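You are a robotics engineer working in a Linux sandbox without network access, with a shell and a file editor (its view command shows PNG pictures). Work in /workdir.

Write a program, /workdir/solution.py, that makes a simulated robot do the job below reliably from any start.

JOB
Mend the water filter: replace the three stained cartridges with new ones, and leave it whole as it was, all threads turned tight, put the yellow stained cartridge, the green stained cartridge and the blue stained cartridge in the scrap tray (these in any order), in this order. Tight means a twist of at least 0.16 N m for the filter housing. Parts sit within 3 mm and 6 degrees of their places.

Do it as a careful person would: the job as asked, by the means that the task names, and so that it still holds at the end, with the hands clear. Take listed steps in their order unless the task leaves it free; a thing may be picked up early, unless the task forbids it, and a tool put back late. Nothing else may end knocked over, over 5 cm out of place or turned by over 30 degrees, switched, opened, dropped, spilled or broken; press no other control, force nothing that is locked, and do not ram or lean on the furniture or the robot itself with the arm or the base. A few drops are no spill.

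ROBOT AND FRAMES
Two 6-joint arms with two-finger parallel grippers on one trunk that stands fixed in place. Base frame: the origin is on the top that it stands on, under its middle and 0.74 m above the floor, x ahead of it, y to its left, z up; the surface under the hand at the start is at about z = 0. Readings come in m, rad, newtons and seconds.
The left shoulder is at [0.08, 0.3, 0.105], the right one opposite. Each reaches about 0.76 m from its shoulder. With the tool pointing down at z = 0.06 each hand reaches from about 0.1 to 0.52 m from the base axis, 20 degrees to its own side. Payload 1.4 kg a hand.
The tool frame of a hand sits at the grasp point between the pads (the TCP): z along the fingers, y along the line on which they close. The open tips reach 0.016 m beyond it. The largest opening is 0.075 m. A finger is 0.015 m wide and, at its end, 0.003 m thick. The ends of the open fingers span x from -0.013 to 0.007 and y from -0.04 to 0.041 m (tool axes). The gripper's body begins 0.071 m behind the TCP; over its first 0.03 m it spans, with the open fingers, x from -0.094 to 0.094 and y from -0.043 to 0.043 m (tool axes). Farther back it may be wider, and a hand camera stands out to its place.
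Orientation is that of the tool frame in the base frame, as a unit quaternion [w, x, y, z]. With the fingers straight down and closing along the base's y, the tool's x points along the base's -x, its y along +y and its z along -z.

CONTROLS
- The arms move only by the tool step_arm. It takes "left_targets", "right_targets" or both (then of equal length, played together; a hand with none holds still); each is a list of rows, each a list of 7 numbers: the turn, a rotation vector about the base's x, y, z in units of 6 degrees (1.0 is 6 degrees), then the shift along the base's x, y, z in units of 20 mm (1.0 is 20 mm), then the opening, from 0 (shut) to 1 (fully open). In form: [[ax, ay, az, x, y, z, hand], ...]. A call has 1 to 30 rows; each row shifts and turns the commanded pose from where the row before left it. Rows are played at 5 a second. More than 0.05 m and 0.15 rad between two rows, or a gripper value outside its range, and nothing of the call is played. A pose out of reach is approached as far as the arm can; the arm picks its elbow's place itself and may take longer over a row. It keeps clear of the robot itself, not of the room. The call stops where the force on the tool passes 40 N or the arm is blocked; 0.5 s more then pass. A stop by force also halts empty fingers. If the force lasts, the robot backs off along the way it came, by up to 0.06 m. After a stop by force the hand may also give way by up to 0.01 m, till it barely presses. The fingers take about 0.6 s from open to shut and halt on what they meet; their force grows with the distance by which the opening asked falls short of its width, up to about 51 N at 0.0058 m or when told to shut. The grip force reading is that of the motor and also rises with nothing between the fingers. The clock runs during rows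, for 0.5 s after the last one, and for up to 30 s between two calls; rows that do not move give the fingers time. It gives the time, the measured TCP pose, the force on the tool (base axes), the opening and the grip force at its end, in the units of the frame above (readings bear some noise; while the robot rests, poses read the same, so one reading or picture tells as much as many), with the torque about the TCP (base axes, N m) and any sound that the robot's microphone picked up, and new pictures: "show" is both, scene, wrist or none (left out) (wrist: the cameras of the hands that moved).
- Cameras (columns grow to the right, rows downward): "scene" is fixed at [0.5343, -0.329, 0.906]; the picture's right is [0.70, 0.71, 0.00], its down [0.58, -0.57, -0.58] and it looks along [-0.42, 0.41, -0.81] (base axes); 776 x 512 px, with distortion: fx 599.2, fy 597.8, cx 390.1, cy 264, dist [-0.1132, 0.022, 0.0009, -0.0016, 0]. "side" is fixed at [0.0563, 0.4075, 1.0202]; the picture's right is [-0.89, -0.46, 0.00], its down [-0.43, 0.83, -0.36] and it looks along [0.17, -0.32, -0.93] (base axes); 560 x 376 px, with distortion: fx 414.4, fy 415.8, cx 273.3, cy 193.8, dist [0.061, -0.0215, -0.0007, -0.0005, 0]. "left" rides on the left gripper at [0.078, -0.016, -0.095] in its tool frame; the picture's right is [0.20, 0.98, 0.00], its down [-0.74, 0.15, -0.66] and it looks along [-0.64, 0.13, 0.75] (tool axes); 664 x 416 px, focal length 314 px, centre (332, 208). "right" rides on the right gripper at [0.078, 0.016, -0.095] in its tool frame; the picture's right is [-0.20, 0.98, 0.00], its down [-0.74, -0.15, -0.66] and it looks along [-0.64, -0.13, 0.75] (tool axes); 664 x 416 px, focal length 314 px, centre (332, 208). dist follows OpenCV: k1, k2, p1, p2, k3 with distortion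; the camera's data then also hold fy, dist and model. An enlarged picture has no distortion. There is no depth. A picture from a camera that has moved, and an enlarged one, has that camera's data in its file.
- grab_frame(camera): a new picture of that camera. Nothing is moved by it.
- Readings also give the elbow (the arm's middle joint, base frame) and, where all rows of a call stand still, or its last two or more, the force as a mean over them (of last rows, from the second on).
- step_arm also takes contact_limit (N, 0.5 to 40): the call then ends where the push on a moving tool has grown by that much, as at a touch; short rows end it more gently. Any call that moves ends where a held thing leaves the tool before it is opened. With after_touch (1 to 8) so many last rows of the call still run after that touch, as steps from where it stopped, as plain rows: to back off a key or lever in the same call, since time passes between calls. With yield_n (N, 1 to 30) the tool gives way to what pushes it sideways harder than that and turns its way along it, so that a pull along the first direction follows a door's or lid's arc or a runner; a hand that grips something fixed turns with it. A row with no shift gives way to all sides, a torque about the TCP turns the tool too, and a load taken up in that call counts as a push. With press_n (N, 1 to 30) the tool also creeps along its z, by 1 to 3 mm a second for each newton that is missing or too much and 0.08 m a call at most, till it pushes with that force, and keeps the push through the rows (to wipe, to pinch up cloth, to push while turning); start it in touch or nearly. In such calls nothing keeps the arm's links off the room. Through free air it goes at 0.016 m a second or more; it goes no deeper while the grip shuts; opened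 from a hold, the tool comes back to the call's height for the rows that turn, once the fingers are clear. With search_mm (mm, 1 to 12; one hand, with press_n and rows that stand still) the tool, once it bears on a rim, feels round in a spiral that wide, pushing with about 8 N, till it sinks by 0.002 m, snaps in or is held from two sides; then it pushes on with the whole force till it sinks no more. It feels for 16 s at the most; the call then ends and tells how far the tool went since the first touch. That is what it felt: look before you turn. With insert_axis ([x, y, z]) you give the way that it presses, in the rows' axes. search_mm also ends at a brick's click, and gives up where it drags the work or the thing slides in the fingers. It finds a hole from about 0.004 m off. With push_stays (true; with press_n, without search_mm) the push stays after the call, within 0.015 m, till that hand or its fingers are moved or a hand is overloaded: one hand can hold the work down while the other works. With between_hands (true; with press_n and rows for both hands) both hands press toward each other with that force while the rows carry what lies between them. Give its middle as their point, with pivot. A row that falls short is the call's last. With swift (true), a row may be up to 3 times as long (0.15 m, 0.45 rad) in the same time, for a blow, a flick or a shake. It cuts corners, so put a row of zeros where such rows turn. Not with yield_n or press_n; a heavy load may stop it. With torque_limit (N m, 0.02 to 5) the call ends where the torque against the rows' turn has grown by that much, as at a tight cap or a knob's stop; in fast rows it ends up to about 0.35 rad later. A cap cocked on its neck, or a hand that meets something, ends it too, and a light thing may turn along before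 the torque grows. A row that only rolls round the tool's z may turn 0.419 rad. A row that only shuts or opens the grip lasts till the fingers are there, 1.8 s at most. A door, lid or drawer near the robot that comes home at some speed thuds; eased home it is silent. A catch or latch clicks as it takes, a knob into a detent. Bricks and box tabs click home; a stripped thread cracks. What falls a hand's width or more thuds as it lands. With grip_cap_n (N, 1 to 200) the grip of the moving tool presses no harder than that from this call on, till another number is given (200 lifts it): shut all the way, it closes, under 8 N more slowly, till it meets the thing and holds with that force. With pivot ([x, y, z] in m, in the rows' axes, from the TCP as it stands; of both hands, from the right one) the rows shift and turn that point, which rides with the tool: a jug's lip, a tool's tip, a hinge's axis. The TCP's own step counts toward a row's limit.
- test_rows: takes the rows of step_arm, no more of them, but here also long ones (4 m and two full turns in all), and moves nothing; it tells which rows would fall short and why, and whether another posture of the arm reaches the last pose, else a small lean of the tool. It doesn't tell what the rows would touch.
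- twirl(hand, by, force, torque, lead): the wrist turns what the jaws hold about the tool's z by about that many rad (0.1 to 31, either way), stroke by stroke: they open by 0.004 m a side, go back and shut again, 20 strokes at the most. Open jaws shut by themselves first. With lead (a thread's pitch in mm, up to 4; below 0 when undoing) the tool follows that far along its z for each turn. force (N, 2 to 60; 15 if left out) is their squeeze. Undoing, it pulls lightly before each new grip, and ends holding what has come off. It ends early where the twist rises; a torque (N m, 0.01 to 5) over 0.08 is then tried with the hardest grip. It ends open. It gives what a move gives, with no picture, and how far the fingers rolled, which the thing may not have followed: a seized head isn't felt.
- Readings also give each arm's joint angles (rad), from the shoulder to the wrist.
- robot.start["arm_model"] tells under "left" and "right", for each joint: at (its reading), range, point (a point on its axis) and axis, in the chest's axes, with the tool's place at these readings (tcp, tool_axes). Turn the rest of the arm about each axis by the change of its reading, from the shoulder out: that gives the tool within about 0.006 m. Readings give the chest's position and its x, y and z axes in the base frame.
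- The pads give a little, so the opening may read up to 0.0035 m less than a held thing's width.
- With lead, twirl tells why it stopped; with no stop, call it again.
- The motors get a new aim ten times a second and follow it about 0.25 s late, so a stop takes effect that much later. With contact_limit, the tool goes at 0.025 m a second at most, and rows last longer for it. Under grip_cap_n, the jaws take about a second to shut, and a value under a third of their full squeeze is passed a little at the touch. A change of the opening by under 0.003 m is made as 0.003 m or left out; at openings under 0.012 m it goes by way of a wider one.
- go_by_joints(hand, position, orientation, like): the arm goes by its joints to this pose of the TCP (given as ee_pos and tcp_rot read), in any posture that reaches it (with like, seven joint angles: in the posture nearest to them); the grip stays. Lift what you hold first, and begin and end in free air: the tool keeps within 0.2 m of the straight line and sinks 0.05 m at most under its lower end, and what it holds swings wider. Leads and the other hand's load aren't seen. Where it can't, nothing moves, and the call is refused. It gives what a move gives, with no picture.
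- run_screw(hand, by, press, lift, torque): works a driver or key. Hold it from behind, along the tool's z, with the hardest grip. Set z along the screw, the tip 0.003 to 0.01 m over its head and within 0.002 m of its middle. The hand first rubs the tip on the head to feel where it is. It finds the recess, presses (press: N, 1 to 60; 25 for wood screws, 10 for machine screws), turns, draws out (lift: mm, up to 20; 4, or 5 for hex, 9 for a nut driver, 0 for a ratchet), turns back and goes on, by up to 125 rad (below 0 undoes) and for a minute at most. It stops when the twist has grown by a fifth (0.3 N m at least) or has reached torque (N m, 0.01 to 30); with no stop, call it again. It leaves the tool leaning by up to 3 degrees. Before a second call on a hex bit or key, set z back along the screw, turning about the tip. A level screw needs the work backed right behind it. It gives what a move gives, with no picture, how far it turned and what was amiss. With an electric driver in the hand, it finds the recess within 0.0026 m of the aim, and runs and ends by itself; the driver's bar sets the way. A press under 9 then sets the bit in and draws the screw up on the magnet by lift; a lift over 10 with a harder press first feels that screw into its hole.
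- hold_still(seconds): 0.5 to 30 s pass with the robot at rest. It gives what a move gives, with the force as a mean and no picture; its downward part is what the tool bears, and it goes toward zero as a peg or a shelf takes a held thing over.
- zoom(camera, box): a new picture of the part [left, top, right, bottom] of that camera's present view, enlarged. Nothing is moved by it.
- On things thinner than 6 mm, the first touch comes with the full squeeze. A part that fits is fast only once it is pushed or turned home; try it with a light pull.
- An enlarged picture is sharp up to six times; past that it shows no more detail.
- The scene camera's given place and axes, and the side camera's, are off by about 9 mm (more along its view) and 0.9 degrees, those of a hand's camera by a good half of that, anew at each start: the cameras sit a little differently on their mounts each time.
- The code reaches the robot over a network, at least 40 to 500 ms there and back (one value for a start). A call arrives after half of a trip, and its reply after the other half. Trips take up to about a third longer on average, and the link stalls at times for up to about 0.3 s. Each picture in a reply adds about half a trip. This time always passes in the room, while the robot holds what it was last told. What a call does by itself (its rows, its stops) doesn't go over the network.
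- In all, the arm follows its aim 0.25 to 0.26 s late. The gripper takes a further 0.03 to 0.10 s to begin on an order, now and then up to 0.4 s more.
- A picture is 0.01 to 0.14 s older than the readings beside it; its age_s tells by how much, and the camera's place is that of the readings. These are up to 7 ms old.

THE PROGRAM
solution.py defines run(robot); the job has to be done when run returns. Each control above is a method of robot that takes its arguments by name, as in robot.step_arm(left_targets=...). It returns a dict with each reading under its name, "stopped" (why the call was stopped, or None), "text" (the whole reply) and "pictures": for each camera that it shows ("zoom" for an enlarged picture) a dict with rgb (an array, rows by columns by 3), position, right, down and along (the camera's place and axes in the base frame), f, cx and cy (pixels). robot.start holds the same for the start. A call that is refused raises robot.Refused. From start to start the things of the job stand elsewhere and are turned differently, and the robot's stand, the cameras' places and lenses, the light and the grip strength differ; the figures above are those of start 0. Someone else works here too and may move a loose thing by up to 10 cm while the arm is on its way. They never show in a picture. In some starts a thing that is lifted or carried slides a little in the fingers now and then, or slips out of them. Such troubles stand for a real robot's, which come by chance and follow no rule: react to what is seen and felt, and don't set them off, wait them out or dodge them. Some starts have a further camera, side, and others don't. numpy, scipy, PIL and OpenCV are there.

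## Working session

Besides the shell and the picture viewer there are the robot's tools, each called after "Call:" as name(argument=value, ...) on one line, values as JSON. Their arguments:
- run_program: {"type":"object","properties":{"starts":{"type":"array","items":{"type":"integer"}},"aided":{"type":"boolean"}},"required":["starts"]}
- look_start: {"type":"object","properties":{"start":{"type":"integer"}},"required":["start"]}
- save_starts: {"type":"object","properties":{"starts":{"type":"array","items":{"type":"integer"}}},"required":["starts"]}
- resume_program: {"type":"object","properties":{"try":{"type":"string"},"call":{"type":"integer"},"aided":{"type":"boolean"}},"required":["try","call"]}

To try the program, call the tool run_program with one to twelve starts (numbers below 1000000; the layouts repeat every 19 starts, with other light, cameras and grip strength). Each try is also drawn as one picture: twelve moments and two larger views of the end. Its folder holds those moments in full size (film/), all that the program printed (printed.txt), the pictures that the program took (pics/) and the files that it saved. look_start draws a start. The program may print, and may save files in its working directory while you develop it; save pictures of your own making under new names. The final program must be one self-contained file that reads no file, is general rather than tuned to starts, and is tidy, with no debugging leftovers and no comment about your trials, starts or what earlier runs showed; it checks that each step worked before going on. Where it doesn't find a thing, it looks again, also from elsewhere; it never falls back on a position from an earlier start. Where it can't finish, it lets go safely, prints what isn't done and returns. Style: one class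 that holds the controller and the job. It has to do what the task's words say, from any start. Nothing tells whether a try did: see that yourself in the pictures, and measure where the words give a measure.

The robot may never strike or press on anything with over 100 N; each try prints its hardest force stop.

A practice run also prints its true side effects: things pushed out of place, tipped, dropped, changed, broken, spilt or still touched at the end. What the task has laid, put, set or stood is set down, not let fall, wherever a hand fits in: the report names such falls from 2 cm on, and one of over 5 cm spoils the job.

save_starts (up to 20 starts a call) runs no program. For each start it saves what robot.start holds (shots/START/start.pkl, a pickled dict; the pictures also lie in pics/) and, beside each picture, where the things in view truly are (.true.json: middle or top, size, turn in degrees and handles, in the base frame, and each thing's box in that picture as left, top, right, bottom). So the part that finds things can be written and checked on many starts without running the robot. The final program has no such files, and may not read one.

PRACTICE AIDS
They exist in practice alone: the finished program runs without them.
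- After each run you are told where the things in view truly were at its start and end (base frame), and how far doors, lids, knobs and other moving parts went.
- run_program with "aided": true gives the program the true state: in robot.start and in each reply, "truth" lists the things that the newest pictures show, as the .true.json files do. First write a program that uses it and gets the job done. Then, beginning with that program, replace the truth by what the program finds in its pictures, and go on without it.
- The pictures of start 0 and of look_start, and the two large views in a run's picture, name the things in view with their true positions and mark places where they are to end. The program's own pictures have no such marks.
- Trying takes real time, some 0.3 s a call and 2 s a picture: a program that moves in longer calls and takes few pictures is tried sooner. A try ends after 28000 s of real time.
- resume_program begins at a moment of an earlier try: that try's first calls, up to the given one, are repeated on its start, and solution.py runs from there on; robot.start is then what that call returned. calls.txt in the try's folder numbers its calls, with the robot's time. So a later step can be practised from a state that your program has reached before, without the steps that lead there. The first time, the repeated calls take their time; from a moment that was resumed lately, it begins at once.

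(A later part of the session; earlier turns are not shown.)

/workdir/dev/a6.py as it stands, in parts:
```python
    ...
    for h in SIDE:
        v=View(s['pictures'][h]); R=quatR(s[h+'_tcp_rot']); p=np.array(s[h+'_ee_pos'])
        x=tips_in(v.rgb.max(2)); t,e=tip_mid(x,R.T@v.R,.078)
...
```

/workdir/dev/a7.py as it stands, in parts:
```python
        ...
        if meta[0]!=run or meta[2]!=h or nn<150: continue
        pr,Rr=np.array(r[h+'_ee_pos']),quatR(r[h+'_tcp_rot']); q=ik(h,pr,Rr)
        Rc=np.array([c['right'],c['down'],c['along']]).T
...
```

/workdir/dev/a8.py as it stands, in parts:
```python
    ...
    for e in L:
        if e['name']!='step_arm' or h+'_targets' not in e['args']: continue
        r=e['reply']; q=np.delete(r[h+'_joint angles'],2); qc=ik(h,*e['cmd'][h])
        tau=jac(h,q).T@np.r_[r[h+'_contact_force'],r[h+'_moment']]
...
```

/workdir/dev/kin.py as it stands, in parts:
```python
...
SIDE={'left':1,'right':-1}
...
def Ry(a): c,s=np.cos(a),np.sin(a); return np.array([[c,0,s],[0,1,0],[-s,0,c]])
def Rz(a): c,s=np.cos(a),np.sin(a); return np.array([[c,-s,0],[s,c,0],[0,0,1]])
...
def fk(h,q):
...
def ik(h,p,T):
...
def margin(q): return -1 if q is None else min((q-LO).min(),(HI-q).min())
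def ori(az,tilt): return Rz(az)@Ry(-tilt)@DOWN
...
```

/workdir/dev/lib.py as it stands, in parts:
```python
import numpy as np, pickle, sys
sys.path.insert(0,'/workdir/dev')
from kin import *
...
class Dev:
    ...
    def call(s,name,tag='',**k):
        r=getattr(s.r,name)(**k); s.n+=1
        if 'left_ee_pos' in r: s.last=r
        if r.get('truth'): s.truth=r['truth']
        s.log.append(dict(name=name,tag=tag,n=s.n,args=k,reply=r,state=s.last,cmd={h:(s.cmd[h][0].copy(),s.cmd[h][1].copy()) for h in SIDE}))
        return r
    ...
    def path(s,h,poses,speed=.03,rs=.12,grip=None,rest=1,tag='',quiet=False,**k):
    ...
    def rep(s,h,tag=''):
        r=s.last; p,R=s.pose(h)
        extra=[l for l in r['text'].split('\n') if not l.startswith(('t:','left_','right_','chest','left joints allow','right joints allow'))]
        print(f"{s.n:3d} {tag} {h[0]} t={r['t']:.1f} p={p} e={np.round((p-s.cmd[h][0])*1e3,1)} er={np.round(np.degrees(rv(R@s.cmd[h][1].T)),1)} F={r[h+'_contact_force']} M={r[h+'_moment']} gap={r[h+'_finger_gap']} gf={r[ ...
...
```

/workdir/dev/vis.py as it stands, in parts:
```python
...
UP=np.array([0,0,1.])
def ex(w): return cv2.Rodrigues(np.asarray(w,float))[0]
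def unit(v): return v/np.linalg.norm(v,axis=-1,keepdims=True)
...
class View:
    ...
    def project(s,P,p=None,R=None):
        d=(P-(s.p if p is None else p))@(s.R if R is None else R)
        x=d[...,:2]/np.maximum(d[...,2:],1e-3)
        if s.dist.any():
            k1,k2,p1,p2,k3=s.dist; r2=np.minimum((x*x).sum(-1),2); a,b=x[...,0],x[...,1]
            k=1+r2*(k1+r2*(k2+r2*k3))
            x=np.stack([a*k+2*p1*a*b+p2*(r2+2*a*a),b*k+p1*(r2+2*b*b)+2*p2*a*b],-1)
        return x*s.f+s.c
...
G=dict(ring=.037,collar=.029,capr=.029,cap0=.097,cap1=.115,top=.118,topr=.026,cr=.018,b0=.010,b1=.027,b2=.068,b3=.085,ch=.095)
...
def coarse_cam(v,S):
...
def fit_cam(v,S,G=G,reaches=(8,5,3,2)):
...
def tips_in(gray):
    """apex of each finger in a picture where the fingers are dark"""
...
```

```bash
cd /workdir/dev; sed -i "s/^G=dict.*/G=dict(ring=.0373,collar=.0289,capr=.029,cap0=.0977,cap1=.115,top=.118,topr=.0263,cr=.018,b0=.010,b1=.0265,b2=.0673,b3=.0834,ch=.095)/" vis.py
cat > core.py <<'E'
import sys; sys.path.insert(0,'/workdir/dev')
import pickle, time
from kin import *
from vis import *
import vis
D=np.radians
def quatR(q): return Rot.from_quat([q[1],q[2],q[3],q[0]]).as_matrix()
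def rv(R): return Rot.from_matrix(R).as_rotvec()
def jac(h,q):
    p,R,k=fk(h,q); s=SIDE[h]; pitch=Rz(-s*q[0])[:,1]
    ax=np.array([-s*UP,pitch,pitch,pitch,s*(Rz(-s*q[0])@Ry(q[1]+q[2]+q[3]-np.pi))[:,0],-s*R[:,2]])
    at=np.array([[.06,s*.3,0],k[0],k[1],k[2],k[3],k[3]])
    return np.vstack([np.cross(ax,p-at).T,ax.T]),ax,at
def grav(h,q):
    p,R,k=fk(h,q); J,ax,at=jac(h,q)
    ms=[(1.3,(k[0]+k[1])/2,1),(1.,(k[1]+k[2])/2,2),(.4,(k[2]+k[3])/2,3),(.4,k[3],3),(.7,k[3]+R[:,2]*.07,5)]
    t=np.zeros(6)
    for m,c,n in ms: t[:n+1]+=(np.cross(c-at[:n+1],-9.8*m*UP)*ax[:n+1]).sum(1)
    return t
TIP=np.array([.0065,0,.016]); CAMT={h:np.array([.0776,-.016*s,-.0946]) for h,s in SIDE.items()}
def camR(h):
    s=SIDE[h]; u,_,v=np.linalg.svd(np.array([[.203*s,-.7384,-.6431],[.9792,.153*s,.1333*s],[0,-.6568,.7541]])); return u@v
CAMR={h:camR(h) for h in SIDE}
FLEX=np.array([0,.0015,.002,.004,.002,0]); BAND=np.array([.008,.016,.018,.021,.017,.015])
SIG=np.r_[D([1.5,1.5,1.5,3,3,3]),.025,.015,.015,[.006]*3,[.012]*3,0.,.001,.002,.003,.002,0.]+1e-9
class Core:
    def __init__(s,robot,state=None):
        s.r=robot; s.last=robot.start; s.truth=robot.start.get('truth'); s.n=0; s.f=open('log.txt','w'); s.pics=[]
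        if state: s.__dict__.update(state); return
        s.cal={h:np.zeros(21) for h in SIDE}; s.obs={h:[] for h in SIDE}; s.grip={h:1. for h in SIDE}
        s.qc={h:s.q(h) for h in SIDE}; s.q0={h:s.q(h) for h in SIDE}; s.dir={h:np.zeros(6) for h in SIDE}; s.band={h:BAND.copy() for h in SIDE}
        s.tipobs={}; s.goal={h:s.q(h) for h in SIDE}
    def checkpoint(s,name):
        pickle.dump({k:v for k,v in s.__dict__.items() if k not in('r','last','truth','f','pics')},open(name+'.pkl','wb')); s.log('checkpoint',name,'call',s.n)
    def log(s,*a): print(*a,file=s.f,flush=True)
    def call(s,name,**k):
        r=getattr(s.r,name)(**k); s.n+=1
        if 'left_ee_pos' in r: s.last=r
        if r.get('truth'): s.truth=r['truth']
        extra=[l for l in r['text'].split('\n') if not l.startswith(('t:','left_','right_','chest','left joints allow','right joints allow','truth'))]
        if (extra and name!='zoom') or r['stopped']: s.log('   !!',s.n,r['stopped'],str(extra)[:300])
        return r
    def q(s,h):
        q=np.delete(s.last[h+'_joint angles'],2); p,R,_=fk(h,q); J=jac(h,q)[0]
        w=np.array([1/.0003]*3+[1/.0015]*3); e=np.r_[s.last[h+'_ee_pos']-p,rv(quatR(s.last[h+'_tcp_rot'])@R.T)]
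        return q+np.linalg.lstsq(np.vstack([J*w[:,None],np.eye(6)/.0015]),np.r_[e*w,np.zeros(6)],rcond=None)[0]
    def slack(s,h): return .0025*np.clip((s.q(h)-s.qc[h])/.008,-1,1)
    def true(s,h,q,slack=0,z=None,g=None):
        z=s.cal[h] if z is None else z; g=grav(h,q) if g is None else g
        p,R,_=fk(h,q+z[:6]+(FLEX+z[15:])*g+slack); return p+z[6:9],R
    def pose(s,h): return s.true(h,s.q(h),s.slack(h))
    def solve(s,h,p,R):
        z=s.cal[h]; q=ik(h,np.array(p)-z[6:9],R)
        return None if q is None else q-z[:6]-(FLEX+z[15:])*grav(h,q)
    def camera(s,h,p,R,z=None):
        z=s.cal[h] if z is None else z
        return p+R@(CAMT[h]+z[9:12]),R@ex(z[12:15])@CAMR[h]
    def view(s,h,pic=None):
        pic=pic or s.last['pictures'][h]; v=View(pic); v.p,v.R=s.camera(h,*s.pose(h)); return v
    def calibrate(s,h):
        g0=grav(h,s.q0[h]); p0=fk(h,s.q0[h])[0]
        def f(z):
            o=[z/SIG,(s.true(h,s.q0[h],0,z,g0)[0]-p0)/.012]
            for q,sl,g,p,R,W in s.obs[h]:
                pc,Rc=s.camera(h,*s.true(h,q,sl,z,g),z); o.append(W@np.r_[rv(R.T@Rc),pc-p])
            if h in s.tipobs:
                d=(TIP+np.outer([-1,1],[0,.039,0])-CAMT[h]-z[9:12])@(ex(z[12:15])@CAMR[h])
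                o.append((d[:,:2]/d[:,2:]*313.8+[331.5,207.5]-s.tipobs[h]).ravel()/.6)
            return np.concatenate(o)
        r=least_squares(f,s.cal[h],x_scale=SIG,loss='soft_l1',f_scale=2.,max_nfev=15); s.cal[h]=r.x; return r
    def add_view(s,h,v,E,solve=True):
        P,x,n=[np.vstack([e[k][e[4]] for e in E]) for k in(1,2,3)]
        f=lambda z:((v.project(P,v.p+z[3:],v.R@ex(z[:3]))-x)*n).sum(1)
        r0=f(np.zeros(6)); J=np.array([(f(e*1e-5)-r0)/1e-5 for e in np.eye(6)]).T[abs(r0)<1]
        C=np.linalg.inv(J.T@J/1.5**2+np.eye(6)*1e-3)+np.diag([D(.1)**2]*3+[.0005**2]*3)
        q=s.q(h); s.obs[h].append((q,s.slack(h),grav(h,q),v.p,v.R,np.linalg.cholesky(np.linalg.inv(C)).T))
        if solve: s.calibrate(h)
    def send(s,h,Q,grips=None,rest=1,**k):
        rows=[]; p0,R0,_=fk(h,s.qc[h])
        for i,q in enumerate(Q):
            p,R,_=fk(h,q); w=rv(R@R0.T); d=p-p0; n=int(max(np.linalg.norm(d)/.048,np.linalg.norm(w)/.145))+1
            if grips is not None: s.grip[h]=grips[i]
            rows+=[[*map(float,w/n/D(6)),*map(float,d/n/.02),float(s.grip[h])]]*n; p0,R0=p,R
        if len(Q): s.qc[h]=np.array(Q[-1])
        rows+=[[0.]*6+[float(s.grip[h])]]*rest; show=k.pop('show',None)
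        for i in range(0,len(rows),30):
            r=s.call('step_arm',**{h+'_targets':rows[i:i+30]},**k,**({'show':show} if show and i+30>=len(rows) else {}))
            if r['stopped']: break
        return r
    def follow(s,h,Q,ff=1.,**k):
        """Q: motor angles to pass through, one a row"""
        out=[]; prev=s.goal[h]; lead=s.dir[h]
        for q in Q:
            lead=np.clip(lead+(q-prev)/.0025,-1,1); prev=q; out.append(q+ff*s.band[h]*lead)
        s.dir[h]=lead; s.goal[h]=np.array(Q[-1])
        return s.send(h,out,**k)
    def ease(s,n):
        t=np.linspace(0,1,n+1)[1:]; return t*t*(3-2*t)*.6+.4*t
    def jmove(s,h,p,R,**k):
        q1=s.solve(h,p,R); q0=s.goal[h]; assert margin(q1)>.03,(p,q1)
        n=int(np.abs(q1-q0).max()/.08)+2
        return s.follow(h,[q0+(q1-q0)*t for t in s.ease(n)],**k)
    def line(s,h,p,R=None,step=.015,**k):
        p0,R0=s.true(h,s.goal[h]); R=R0 if R is None else R; w=rv(R@R0.T); p=np.array(p,float)
        n=int(max(np.linalg.norm(p-p0)/step,np.linalg.norm(w)/.08))+1
        Q=[s.solve(h,p0+(p-p0)*t,ex(w*t)@R0) for t in s.ease(n)]; assert min(map(margin,Q))>.02,(p,Q[-1])
        return s.follow(h,Q,**k)
    def settle(s,h,p,R,tol=.001,tries=5,verbose=False):
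        goal=s.solve(h,p,R); lever=np.maximum(np.linalg.norm(jac(h,goal)[0][:3],axis=0),.12); s.goal[h]=goal
        for it in range(tries):
            q=s.q(h); e=goal-q-s.slack(h); pp,RR=s.pose(h)
            if verbose: s.log('   settle',it,np.round((pp-p)*1e3,1),np.round(e*1e3,1),np.round((s.qc[h]-q)*1e3))
            if np.linalg.norm(pp-p)<tol and np.linalg.norm(rv(RR@R.T))<D(.6): break
            sg=np.sign(e); lag=(s.qc[h]-q)*sg; go=np.abs(e)*lever>tol*.4
            s.dir[h]=np.where(go,sg,s.dir[h])
            s.send(h,[np.where(go,q+e+sg*np.maximum(lag,.7*s.band[h]),s.qc[h])])
        return np.linalg.norm(s.pose(h)[0]-p)
    def fingers(s,h,gap,**k):
        s.grip[h]=gap/.075; return s.send(h,[],rest=k.pop('rest',1),**k)
    def rep(s,h,tag=''):
        r=s.last; p,R=s.pose(h); pg,Rg=s.true(h,s.goal[h])
        s.log(f"{s.n:3d} {tag} p={np.round(p*1e3,1)} e={np.round((p-pg)*1e3,1)} er={np.round(np.degrees(rv(R@Rg.T)),1)} F={r[h+'_contact_force']} M={r[h+'_moment']} gap={r[h+'_finger_gap']} gf={r[h+'_finger_force']}")
    def near(s,name,p):
        T=[t for t in s.truth if t['name']==name]; t=min(T,key=lambda t:np.linalg.norm(np.array(t['centre'][:2])-p[:2])); return t['centre'],t['yaw'],t['tilt']
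    def zoom_at(s,cam,P,half):
        v=View(s.r.start['pictures'][cam]) if cam in s.r.start['pictures'] else View(s.call('grab_frame',camera=cam)['pictures'][cam])
        u,w=v.project(np.array(P,float)); a=half*v.f[0]/((P-v.p)@v.R[:,2]); H,W=v.rgb.shape[:2]
        return s.call('zoom',camera=cam,box=[int(max(0,u-a*1.5)),int(max(0,w-a)),int(min(W,u+a*1.5)),int(min(H,w+a))])
    def calib_views(s,h,S,n=6):
        rng=np.random.default_rng(0); sg=SIDE[h]; row=unit(S[2]-S[0]); front=np.cross(UP,row); C=[]
        for _ in range(3000):
            p=S[1]+row*rng.uniform(-.15,.15)+front*rng.uniform(.05,.2); p[2]=rng.uniform(.2,.24)
            R=ori(np.arctan2(-front[1],-front[0])+D(rng.uniform(-55,55)),D(rng.uniform(10,32)))
            q=ik(h,p,R)
            if margin(q)<.12 or p[1]*sg<-.05 or np.hypot(p[0]-.06,p[1]-sg*.3)<.2 or np.hypot(*s.camera(h,p,R)[0][:2])<.12: continue
            pc,Rc=s.camera(h,p,R); d=(np.array(S)-pc)@Rc; x=d[:,:2]/d[:,2:]*313.8
            if ((abs(x[:,0])<260)&(x[:,1]>-170)&(x[:,1]<-60)).sum()>=2: C.append((q,p,R))
        Q=np.array([c[0] for c in C]); pick=[int(np.argmin(np.abs(Q-s.goal[h]).sum(1)))]
        while len(pick)<n: pick.append(int(np.argmax(np.min(np.linalg.norm(Q[:,None]-Q[pick],axis=2),1))))
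        order=[pick.pop(0)]
        while pick:
            k=min(pick,key=lambda i:np.linalg.norm(Q[i]-Q[order[-1]])); pick.remove(k); order.append(k)
        return [C[i][1:] for i in order]
    def learn(s,h,S):
        sg=SIDE[h]; p,R=s.pose(h); s.line(h,p+[-.06,0,.05],ori(0,D(15))); s.home(h); G=[]
        for p,R in s.calib_views(h,S):
            s.jmove(h,p,R,rest=2,show='wrist'); v=s.view(h); p0,R0=v.p,v.R; G.append(v.rgb.max(2))
            if not s.obs[h]: coarse_cam(v,S)
            E,r=fit_cam(v,S,reaches=(12,8,5,3,2))
            s.log('view',h,len(r),np.round((v.p-p0)*1e3,1),np.round(np.degrees(rv(v.R@R0.T)),2))
            s.tipobs[h]=tips_in(np.max(G,0))
            s.add_view(h,v,E)
        z=s.cal[h]; s.log(h,'tips',s.tipobs[h].ravel(),np.round(np.degrees(z[:6]),1),np.round(z[6:12]*1e3,1),np.round(np.degrees(z[12:15]),2),np.round(z[15:]*1e3,1))
    def home(s,h): s.jmove(h,np.array([.27,SIDE[h]*.32,.23]),ori(0,D(30)))
E
cat > ../solution.py <<'E'
import sys; sys.path.insert(0,'/workdir/dev')
from core import *
def run(robot):
    s=Core(robot)
    S=sorted([np.array(t['centre'][:2]+[.034]) for t in s.truth if t['name']=='filter housing'],key=lambda c:c[1]); s.S=S
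    s.home('right') if False else None
    s.learn('right',S); s.home('right')
    h='left'; s.learn(h,S)
    c=S[1]; az=np.arctan2(c[1]-.3,c[0]-.06)
    for a,z in((0,.19),(-40,.18),(10,.18),(-60,.18)):
        p=c*[1,1,0]+[0,0,z]; R=ori(D(a),D(30))
        s.line(h,p,R); s.settle(h,p,R,verbose=True)
        s.call('grab_frame',camera=h); v=s.view(h,s.r.grab_frame(camera=h)['pictures'][h]); s.n+=1; p0,R0=v.p,v.R; E,r=fit_cam(v,S,reaches=(5,3,2))
        s.log('view',h,len(r),np.round((v.p-p0)*1e3,1),np.round(np.degrees(rv(v.R@R0.T)),2)); s.add_view(h,v,E)
    s.checkpoint('cal')
E
```

```text
(no output)
```

Call:
run_program(starts=[12], aided=true)

```text
start 12: the program ran to its end; ended at 90 s after 49 calls; force stops 0; side effects: none; picture: runs/005_start12/film.png
truly, at the start (base frame, m): filter cartridge middle [0.144, -0.183, 0.048], turned -75.0 degrees; filter cartridge middle [0.237, 0.015, 0.048], turned 72.0 degrees; filter cartridge middle [0.161, 0.008, 0.048], turned 129.0 degrees; filter housing middle [0.345, 0.137, 0.093], turned -90.0 degrees; filter housing middle [0.345, 0.042, 0.093], turned -90.0 degrees; filter housing middle [0.345, -0.053, 0.093], turned -90.0 degrees; stained cartridge middle [0.345, 0.137, 0.082], turned -90.0 degrees; stained cartridge middle [0.345, 0.042, 0.082], turned -90.0 degrees; stained cartridge middle [0.345, -0.053, 0.082], turned -90.0 degrees; filter scrap top [0.295, 0.315, 0.004], turned -90.0 degrees; leaflet middle [0.546, 0.262, 0.133], turned -89.0 degrees; scrap tray middle [0.295, 0.315, 0.02], turned -90.0 degrees; filter base middle [0.345, 0.015, 0.085], turned -90.0 degrees; limiter ring middle [0.205, -0.535, 0.005], turned -90.0 degrees; swivel spout middle [0.345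, -0.613, 0.052], turned 0.0 degrees; spout rest middle [0.345, -0.613, 0.023], turned 0.0 degrees
truly, at the end (base frame, m): filter cartridge middle [0.144, -0.183, 0.048], turned -75.0 degrees; filter cartridge middle [0.237, 0.015, 0.048], turned 72.0 degrees; filter cartridge middle [0.161, 0.008, 0.048], turned 129.0 degrees; filter housing middle [0.345, 0.137, 0.093], turned -90.0 degrees; filter housing middle [0.345, 0.042, 0.093], turned -90.0 degrees; filter housing middle [0.345, -0.053, 0.093], turned -90.0 degrees; stained cartridge middle [0.345, 0.137, 0.082], turned -90.0 degrees; stained cartridge middle [0.345, 0.042, 0.082], turned -90.0 degrees; stained cartridge middle [0.345, -0.053, 0.082], turned -90.0 degrees; filter scrap top [0.295, 0.315, 0.004], turned -90.0 degrees; filter base middle [0.345, 0.015, 0.085], turned -90.0 degrees; leaflet middle [0.546, 0.262, 0.133], turned -89.0 degrees; limiter ring middle [0.205, -0.535, 0.005], turned -90.0 degrees; scrap tray middle [0.295, 0.315, 0.02], turned -90.0 degrees; swivel spout middle [0.345, -0.613, 0.052], turned 0.0 degrees; spout rest middle [0.345, -0.613, 0.023], turned 0.0 degrees
```

```bash
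cd /workdir; R=$(ls -d runs/* | tail -1); echo $R; cat $R/log.txt; tail -2 $R/calls.txt
```

```text
runs/005_start12
view right 296 [-13.   14.5   4.7] [ 1.64 -5.22 -1.36]
view right 98 [30.8  4.2  9.4] [2.43 8.02 0.68]
view right 343 [-11.7  -3.5  -2.4] [ 0.65 -2.65  0.55]
view right 343 [-9.4  3.9 -2.1] [-0.08 -1.46  0.21]
view right 238 [-1.8  0.9  0.1] [-0.18 -0.54  0.21]
view right 295 [-1.9  0.  -1.7] [-0.02 -0.65  0.05]
right tips [230.2359 176.1724 408.5029 144.9204] [ 0.6  0.   0.7 -5.4  2.   0.2] [-18.   -2.5   9.5  -1.7   7.7  -2.5] [0.92 0.09 0.4 ] [-0.  -0.9  0.3 -0.5  0.   0. ]
view left 365 [-6.7  3.3 -5.8] [-0.93 -5.74 -2.15]
view left 364 [-1.9  0.  -1.5] [1.28 0.7  0.17]
view left 353 [-0.  -0.2 -1.7] [ 0.19 -0.49 -0.13]
view left 346 [-0.1  0.   0.9] [-0.08 -0.56 -0.12]
view left 338 [ 1.7 -1.6 -1. ] [ 0.38 -0.36  0.07]
view left 370 [-1.1 -1.2 -1.2] [ 0.21 -0.27  0.23]
left tips [226.2512 172.9422 402.3669 201.5745] [-0.5  0.3 -1.6 -2.8 -0.6 -4.1] [-18.2  -5.7  -1.   12.5   1.7   2.4] [-1.14 -0.38 -0.62] [ 0.  -0.9 -0.9  1.9  0.   0. ]
   settle 0 [ 0.3 -1.4 -6. ] [ -3.7 -15.4  -1.3  -0.4  -4.5  -2.1] [ -9. -11.  14. -19.   4. -15.]
   settle 1 [ 0.9  0.  -6.2] [ -0.4 -15.1  -2.4  -1.4  -4.8   0.4] [-10. -26. -10. -20. -13. -12.]
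   settle 2 [ 1.6 -0.6 -2.4] [  0.9 -10.3   4.4  -0.3  -2.1   1. ] [ -8. -37.  -8. -19. -15. -11.]
   settle 3 [ 1.6 -0.1  4.2] [ 1.3  4.2  7.8  1.2 -3.   1. ] [ -8. -32.  15. -17. -16. -12.]
   settle 4 [-0.  -1.   5.6] [-3.8  7.4  8.6 -0.9 -4.6  1.3] [ -1.  14.  24. -19. -21. -11.]
   !! 24 None ['taken']
view left 216 [-0.8  0.5 -1.2] [ 0.02 -0.14 -0.18]
   settle 0 [-0.3 -2.2 -3.8] [ -6.1 -13.6   4.7  -3.5  -5.4  -8.9] [-12. -27.  20. -22. -20. -21.]
   settle 1 [-1.2 -0.5  0.3] [-1.3  3.2 -3.2  0.5  3.7 -0.5] [-13. -24.  17. -21. -16. -22.]
   settle 2 [-0.8  0.9  0.6] [ 1.7  6.2 -5.7  0.9  3.5  0.7] [-11.  12. -13. -21.  10. -21.]
   settle 3 [-1.   0.4  0.9] [-1.5  6.6 -5.7  2.1 -1.3  1.5] [  1.  19. -19. -20.  11. -20.]
   settle 4 [ 1.2 -0.3  0.7] [-0.5  0.6 -0.2  4.8 -3.4  5.1] [ -4.  20. -19.  14.   9. -16.]
   !! 32 None ['taken']
view left 200 [-0.2  0.2  1.4] [ 0.11 -0.31  0.1 ]
   settle 0 [-1.3  1.2  0.8] [ 0.2  9.  -9.2  2.3  1.6  4.7] [  6.  23. -25.  21.  16.  17.]
   settle 1 [-0.3 -1.1  0.6] [-4.1 -1.4  3.3 -1.6 -4.3 -2.5] [  3.  21. -21.  19.  10.  15.]
   settle 2 [ 0.9  0.2 -1.3] [-1.2 -5.5  1.7 -2.4 -8.4 -6.6] [ -4. -12.   9.  18. -15.  11.]
   settle 3 [-0.9  0.5 -2.9] [ -1.7  -5.8  -2.2  -6.6  -4.1 -11.1] [ -7. -17.  10. -16. -19. -17.]
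   settle 4 [-1.2  0.3 -2.6] [-0.  -5.5 -0.4 -7.6  3.1 -5.5] [ -7. -23.  -8. -24. -16. -22.]
   !! 40 None ['taken']
view left 205 [-0.3 -0.2  1.7] [-0.24 -0.69 -0.24]
   settle 0 [-1.   0.  -2.9] [ -0.8   3.8 -16.   10.7   0.3  -6. ] [ -7.  17. -32.  29. -14. -18.]
   settle 1 [-0.8 -0.4  1.7] [-1.8  3.3  1.8 -2.4  0.5 -0.5] [ -7.  21. -30.  27. -14. -19.]
   settle 2 [-0.4  0.5  2.5] [ 0.2  2.5  6.3 -7.6  0.3  4.5] [ -7.  23.  14. -17. -14. -14.]
   settle 3 [-0.1  1.1 -0.9] [ 1.4  2.9 -6.9  1.9  0.3  7.3] [ -6.  26.   7. -15. -14.  13.]
   settle 4 [-0.7 -0.2 -4.5] [ -1.1  -3.3 -11.9   6.3   0.8  -0.4] [  2.  23. -20.  16. -14.  12.]
   !! 48 None ['taken']
view left 197 [-1.   0.2  2.3] [ 0.27 -0.33 -0.01]
checkpoint cal call 49
48 89.9 s grab_frame
49 90.1 s grab_frame
```

```bash
cd /workdir; sed -i "s/if (extra and name!='zoom')/if (extra and name not in('zoom','grab_frame'))/" dev/core.py; cat > solution.py <<'E'
import sys; sys.path.insert(0,'/workdir/dev')
from core import *
def run(robot):
    s=Core(robot,pickle.load(open('/workdir/runs/005_start12/cal.pkl','rb'))); h='left'; S=s.S
    rng=np.random.default_rng(0); out={}
    for k in range(6):
        p=S[1]*[1,1,0]+[rng.uniform(-.03,.03),rng.uniform(-.05,.05),rng.uniform(.19,.21)]; R=ori(D(rng.uniform(-50,0)),D(35))
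        g=s.solve(h,p,R)
        def rec(tag):
            e=s.q(h)-g; out.setdefault(tag,[]).append(np.r_[e,fk(h,s.q(h))[0]-fk(h,g)[0]]*1e3)
        s.line(h,p+[0,0,.03],R); s.line(h,p,R,step=.006); rec('line')
        s.call('hold_still',seconds=3); rec('line+3s')
        c=s.qc[h]+(g-s.q(h)); up=s.solve(h,p+[0,0,.02],R)-g
        for it in range(2):
            s.send(h,[c+up*t-2*s.band[h]*s.dir[h]*u for t,u in((.5,1),(1,1),(1,1),(1,0),(.75,0),(.5,0),(.25,0),(0,0))]); rec(f'runup{it}'); c=c+(g-s.q(h))
        for name,rep,amps in(('d1',1,np.linspace(2.4,.6,20)),('d2',2,np.linspace(1.8,.6,12))):
            s.line(h,p+[0,0,.02],R); s.line(h,p,R,step=.006); c=g.copy()
            for it in range(2):
                s.send(h,[c+s.band[h]*a*(-1)**i for i,a in enumerate(amps) for _ in range(rep)]+[c]); rec(f'{name}_{it}'); c=c+(g-s.q(h))
            s.dir[h]=np.zeros(6)
    for k,v in out.items(): s.log(k,'mean',np.round(np.mean(v,0),1),'sd',np.round(np.std(v,0),1))
E
```

```text
(no output)
```

Call:
resume_program(try="005_start12", call=49, aided=true)

```text
start 12: the program ran to its end; ended at 387 s after 98 calls; force stops 0; side effects: none; picture: runs/006_start12/film.png
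truly, at the start (base frame, m): filter cartridge middle [0.144, -0.183, 0.048], turned -75.0 degrees; filter cartridge middle [0.237, 0.015, 0.048], turned 72.0 degrees; filter cartridge middle [0.161, 0.008, 0.048], turned 129.0 degrees; filter housing middle [0.345, 0.137, 0.093], turned -90.0 degrees; filter housing middle [0.345, 0.042, 0.093], turned -90.0 degrees; filter housing middle [0.345, -0.053, 0.093], turned -90.0 degrees; stained cartridge middle [0.345, 0.137, 0.082], turned -90.0 degrees; stained cartridge middle [0.345, 0.042, 0.082], turned -90.0 degrees; stained cartridge middle [0.345, -0.053, 0.082], turned -90.0 degrees; filter scrap top [0.295, 0.315, 0.004], turned -90.0 degrees; leaflet middle [0.546, 0.262, 0.133], turned -89.0 degrees; scrap tray middle [0.295, 0.315, 0.02], turned -90.0 degrees; filter base middle [0.345, 0.015, 0.085], turned -90.0 degrees; limiter ring middle [0.205, -0.535, 0.005], turned -90.0 degrees; swivel spout middle [0.345, -0.613, 0.052], turned 0.0 degrees; spout rest middle [0.345, -0.613, 0.023], turned 0.0 degrees
truly, at the end (base frame, m): filter cartridge middle [0.144, -0.183, 0.048], turned -75.0 degrees; filter cartridge middle [0.237, 0.015, 0.048], turned 72.0 degrees; filter cartridge middle [0.161, 0.008, 0.048], turned 129.0 degrees; filter housing middle [0.345, 0.137, 0.093], turned -90.0 degrees; filter housing middle [0.345, 0.042, 0.093], turned -90.0 degrees; filter housing middle [0.345, -0.053, 0.093], turned -90.0 degrees; stained cartridge middle [0.345, 0.137, 0.082], turned -90.0 degrees; stained cartridge middle [0.345, 0.042, 0.082], turned -90.0 degrees; stained cartridge middle [0.345, -0.053, 0.082], turned -90.0 degrees; filter scrap top [0.295, 0.315, 0.004], turned -90.0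 degrees; filter base middle [0.345, 0.015, 0.085], turned -90.0 degrees; limiter ring middle [0.205, -0.535, 0.005], turned -90.0 degrees; swivel spout middle [0.345, -0.613, 0.052], turned 0.0 degrees; leaflet middle [0.546, 0.262, 0.133], turned -89.0 degrees; scrap tray middle [0.295, 0.315, 0.02], turned -90.0 degrees; spout rest middle [0.345, -0.613, 0.023], turned 0.0 degrees
```

```bash
cd /workdir; R=$(ls -d runs/* | tail -1); echo $R; cat $R/log.txt; tail -2 $R/calls.txt
```

```text
runs/006_start12
line mean [ 3.7  4.8  2.7  4.3  4.   2.7 -1.3  0.  -3. ] sd [2.2 6.3 7.1 2.7 4.3 2.6 1.4 0.7 0.6]
line+3s mean [ 3.5  3.5  5.2  2.5  4.   2.7 -1.4  0.2 -3.1] sd [2.6 5.6 6.3 2.7 4.7 2.7 1.3 0.6 0.5]
runup0 mean [ 1.8  1.7 -5.7  5.9  0.2  1.6 -0.7 -0.4  0.8] sd [1.8 2.7 5.  3.9 3.2 1.2 0.6 0.7 0.8]
runup1 mean [ 0.4 -1.4  4.4 -3.8 -0.6  1.  -0.2 -0.3 -0.7] sd [1.5 3.3 6.3 3.7 2.5 1.2 0.8 0.8 1.4]
d1_0 mean [ 4.5 -4.1  5.5  4.2  2.1  2.  -2.6  0.4 -0.5] sd [2.2 5.  6.2 0.7 2.6 2.4 1.2 1.  1.2]
d1_1 mean [-0.4 -3.2 -1.5 -2.  -1.2 -0.9  0.3 -0.3  1.8] sd [1.4 3.1 3.  3.4 1.7 2.8 0.5 0.8 0.7]
d2_0 mean [ 3.9 -6.5  7.4  2.4  0.5  1.  -2.7  0.6 -0.2] sd [2.5 5.4 6.8 4.6 3.1 2.1 1.3 1.2 2.4]
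d2_1 mean [ 0.   0.4  2.5 -1.2 -0.1  0.8 -0.1 -0.1 -0.8] sd [3.2 3.1 8.6 8.5 2.1 3.  1.3 1.2 2.8]
146 380.5 s step_arm
147 387.2 s step_arm
```

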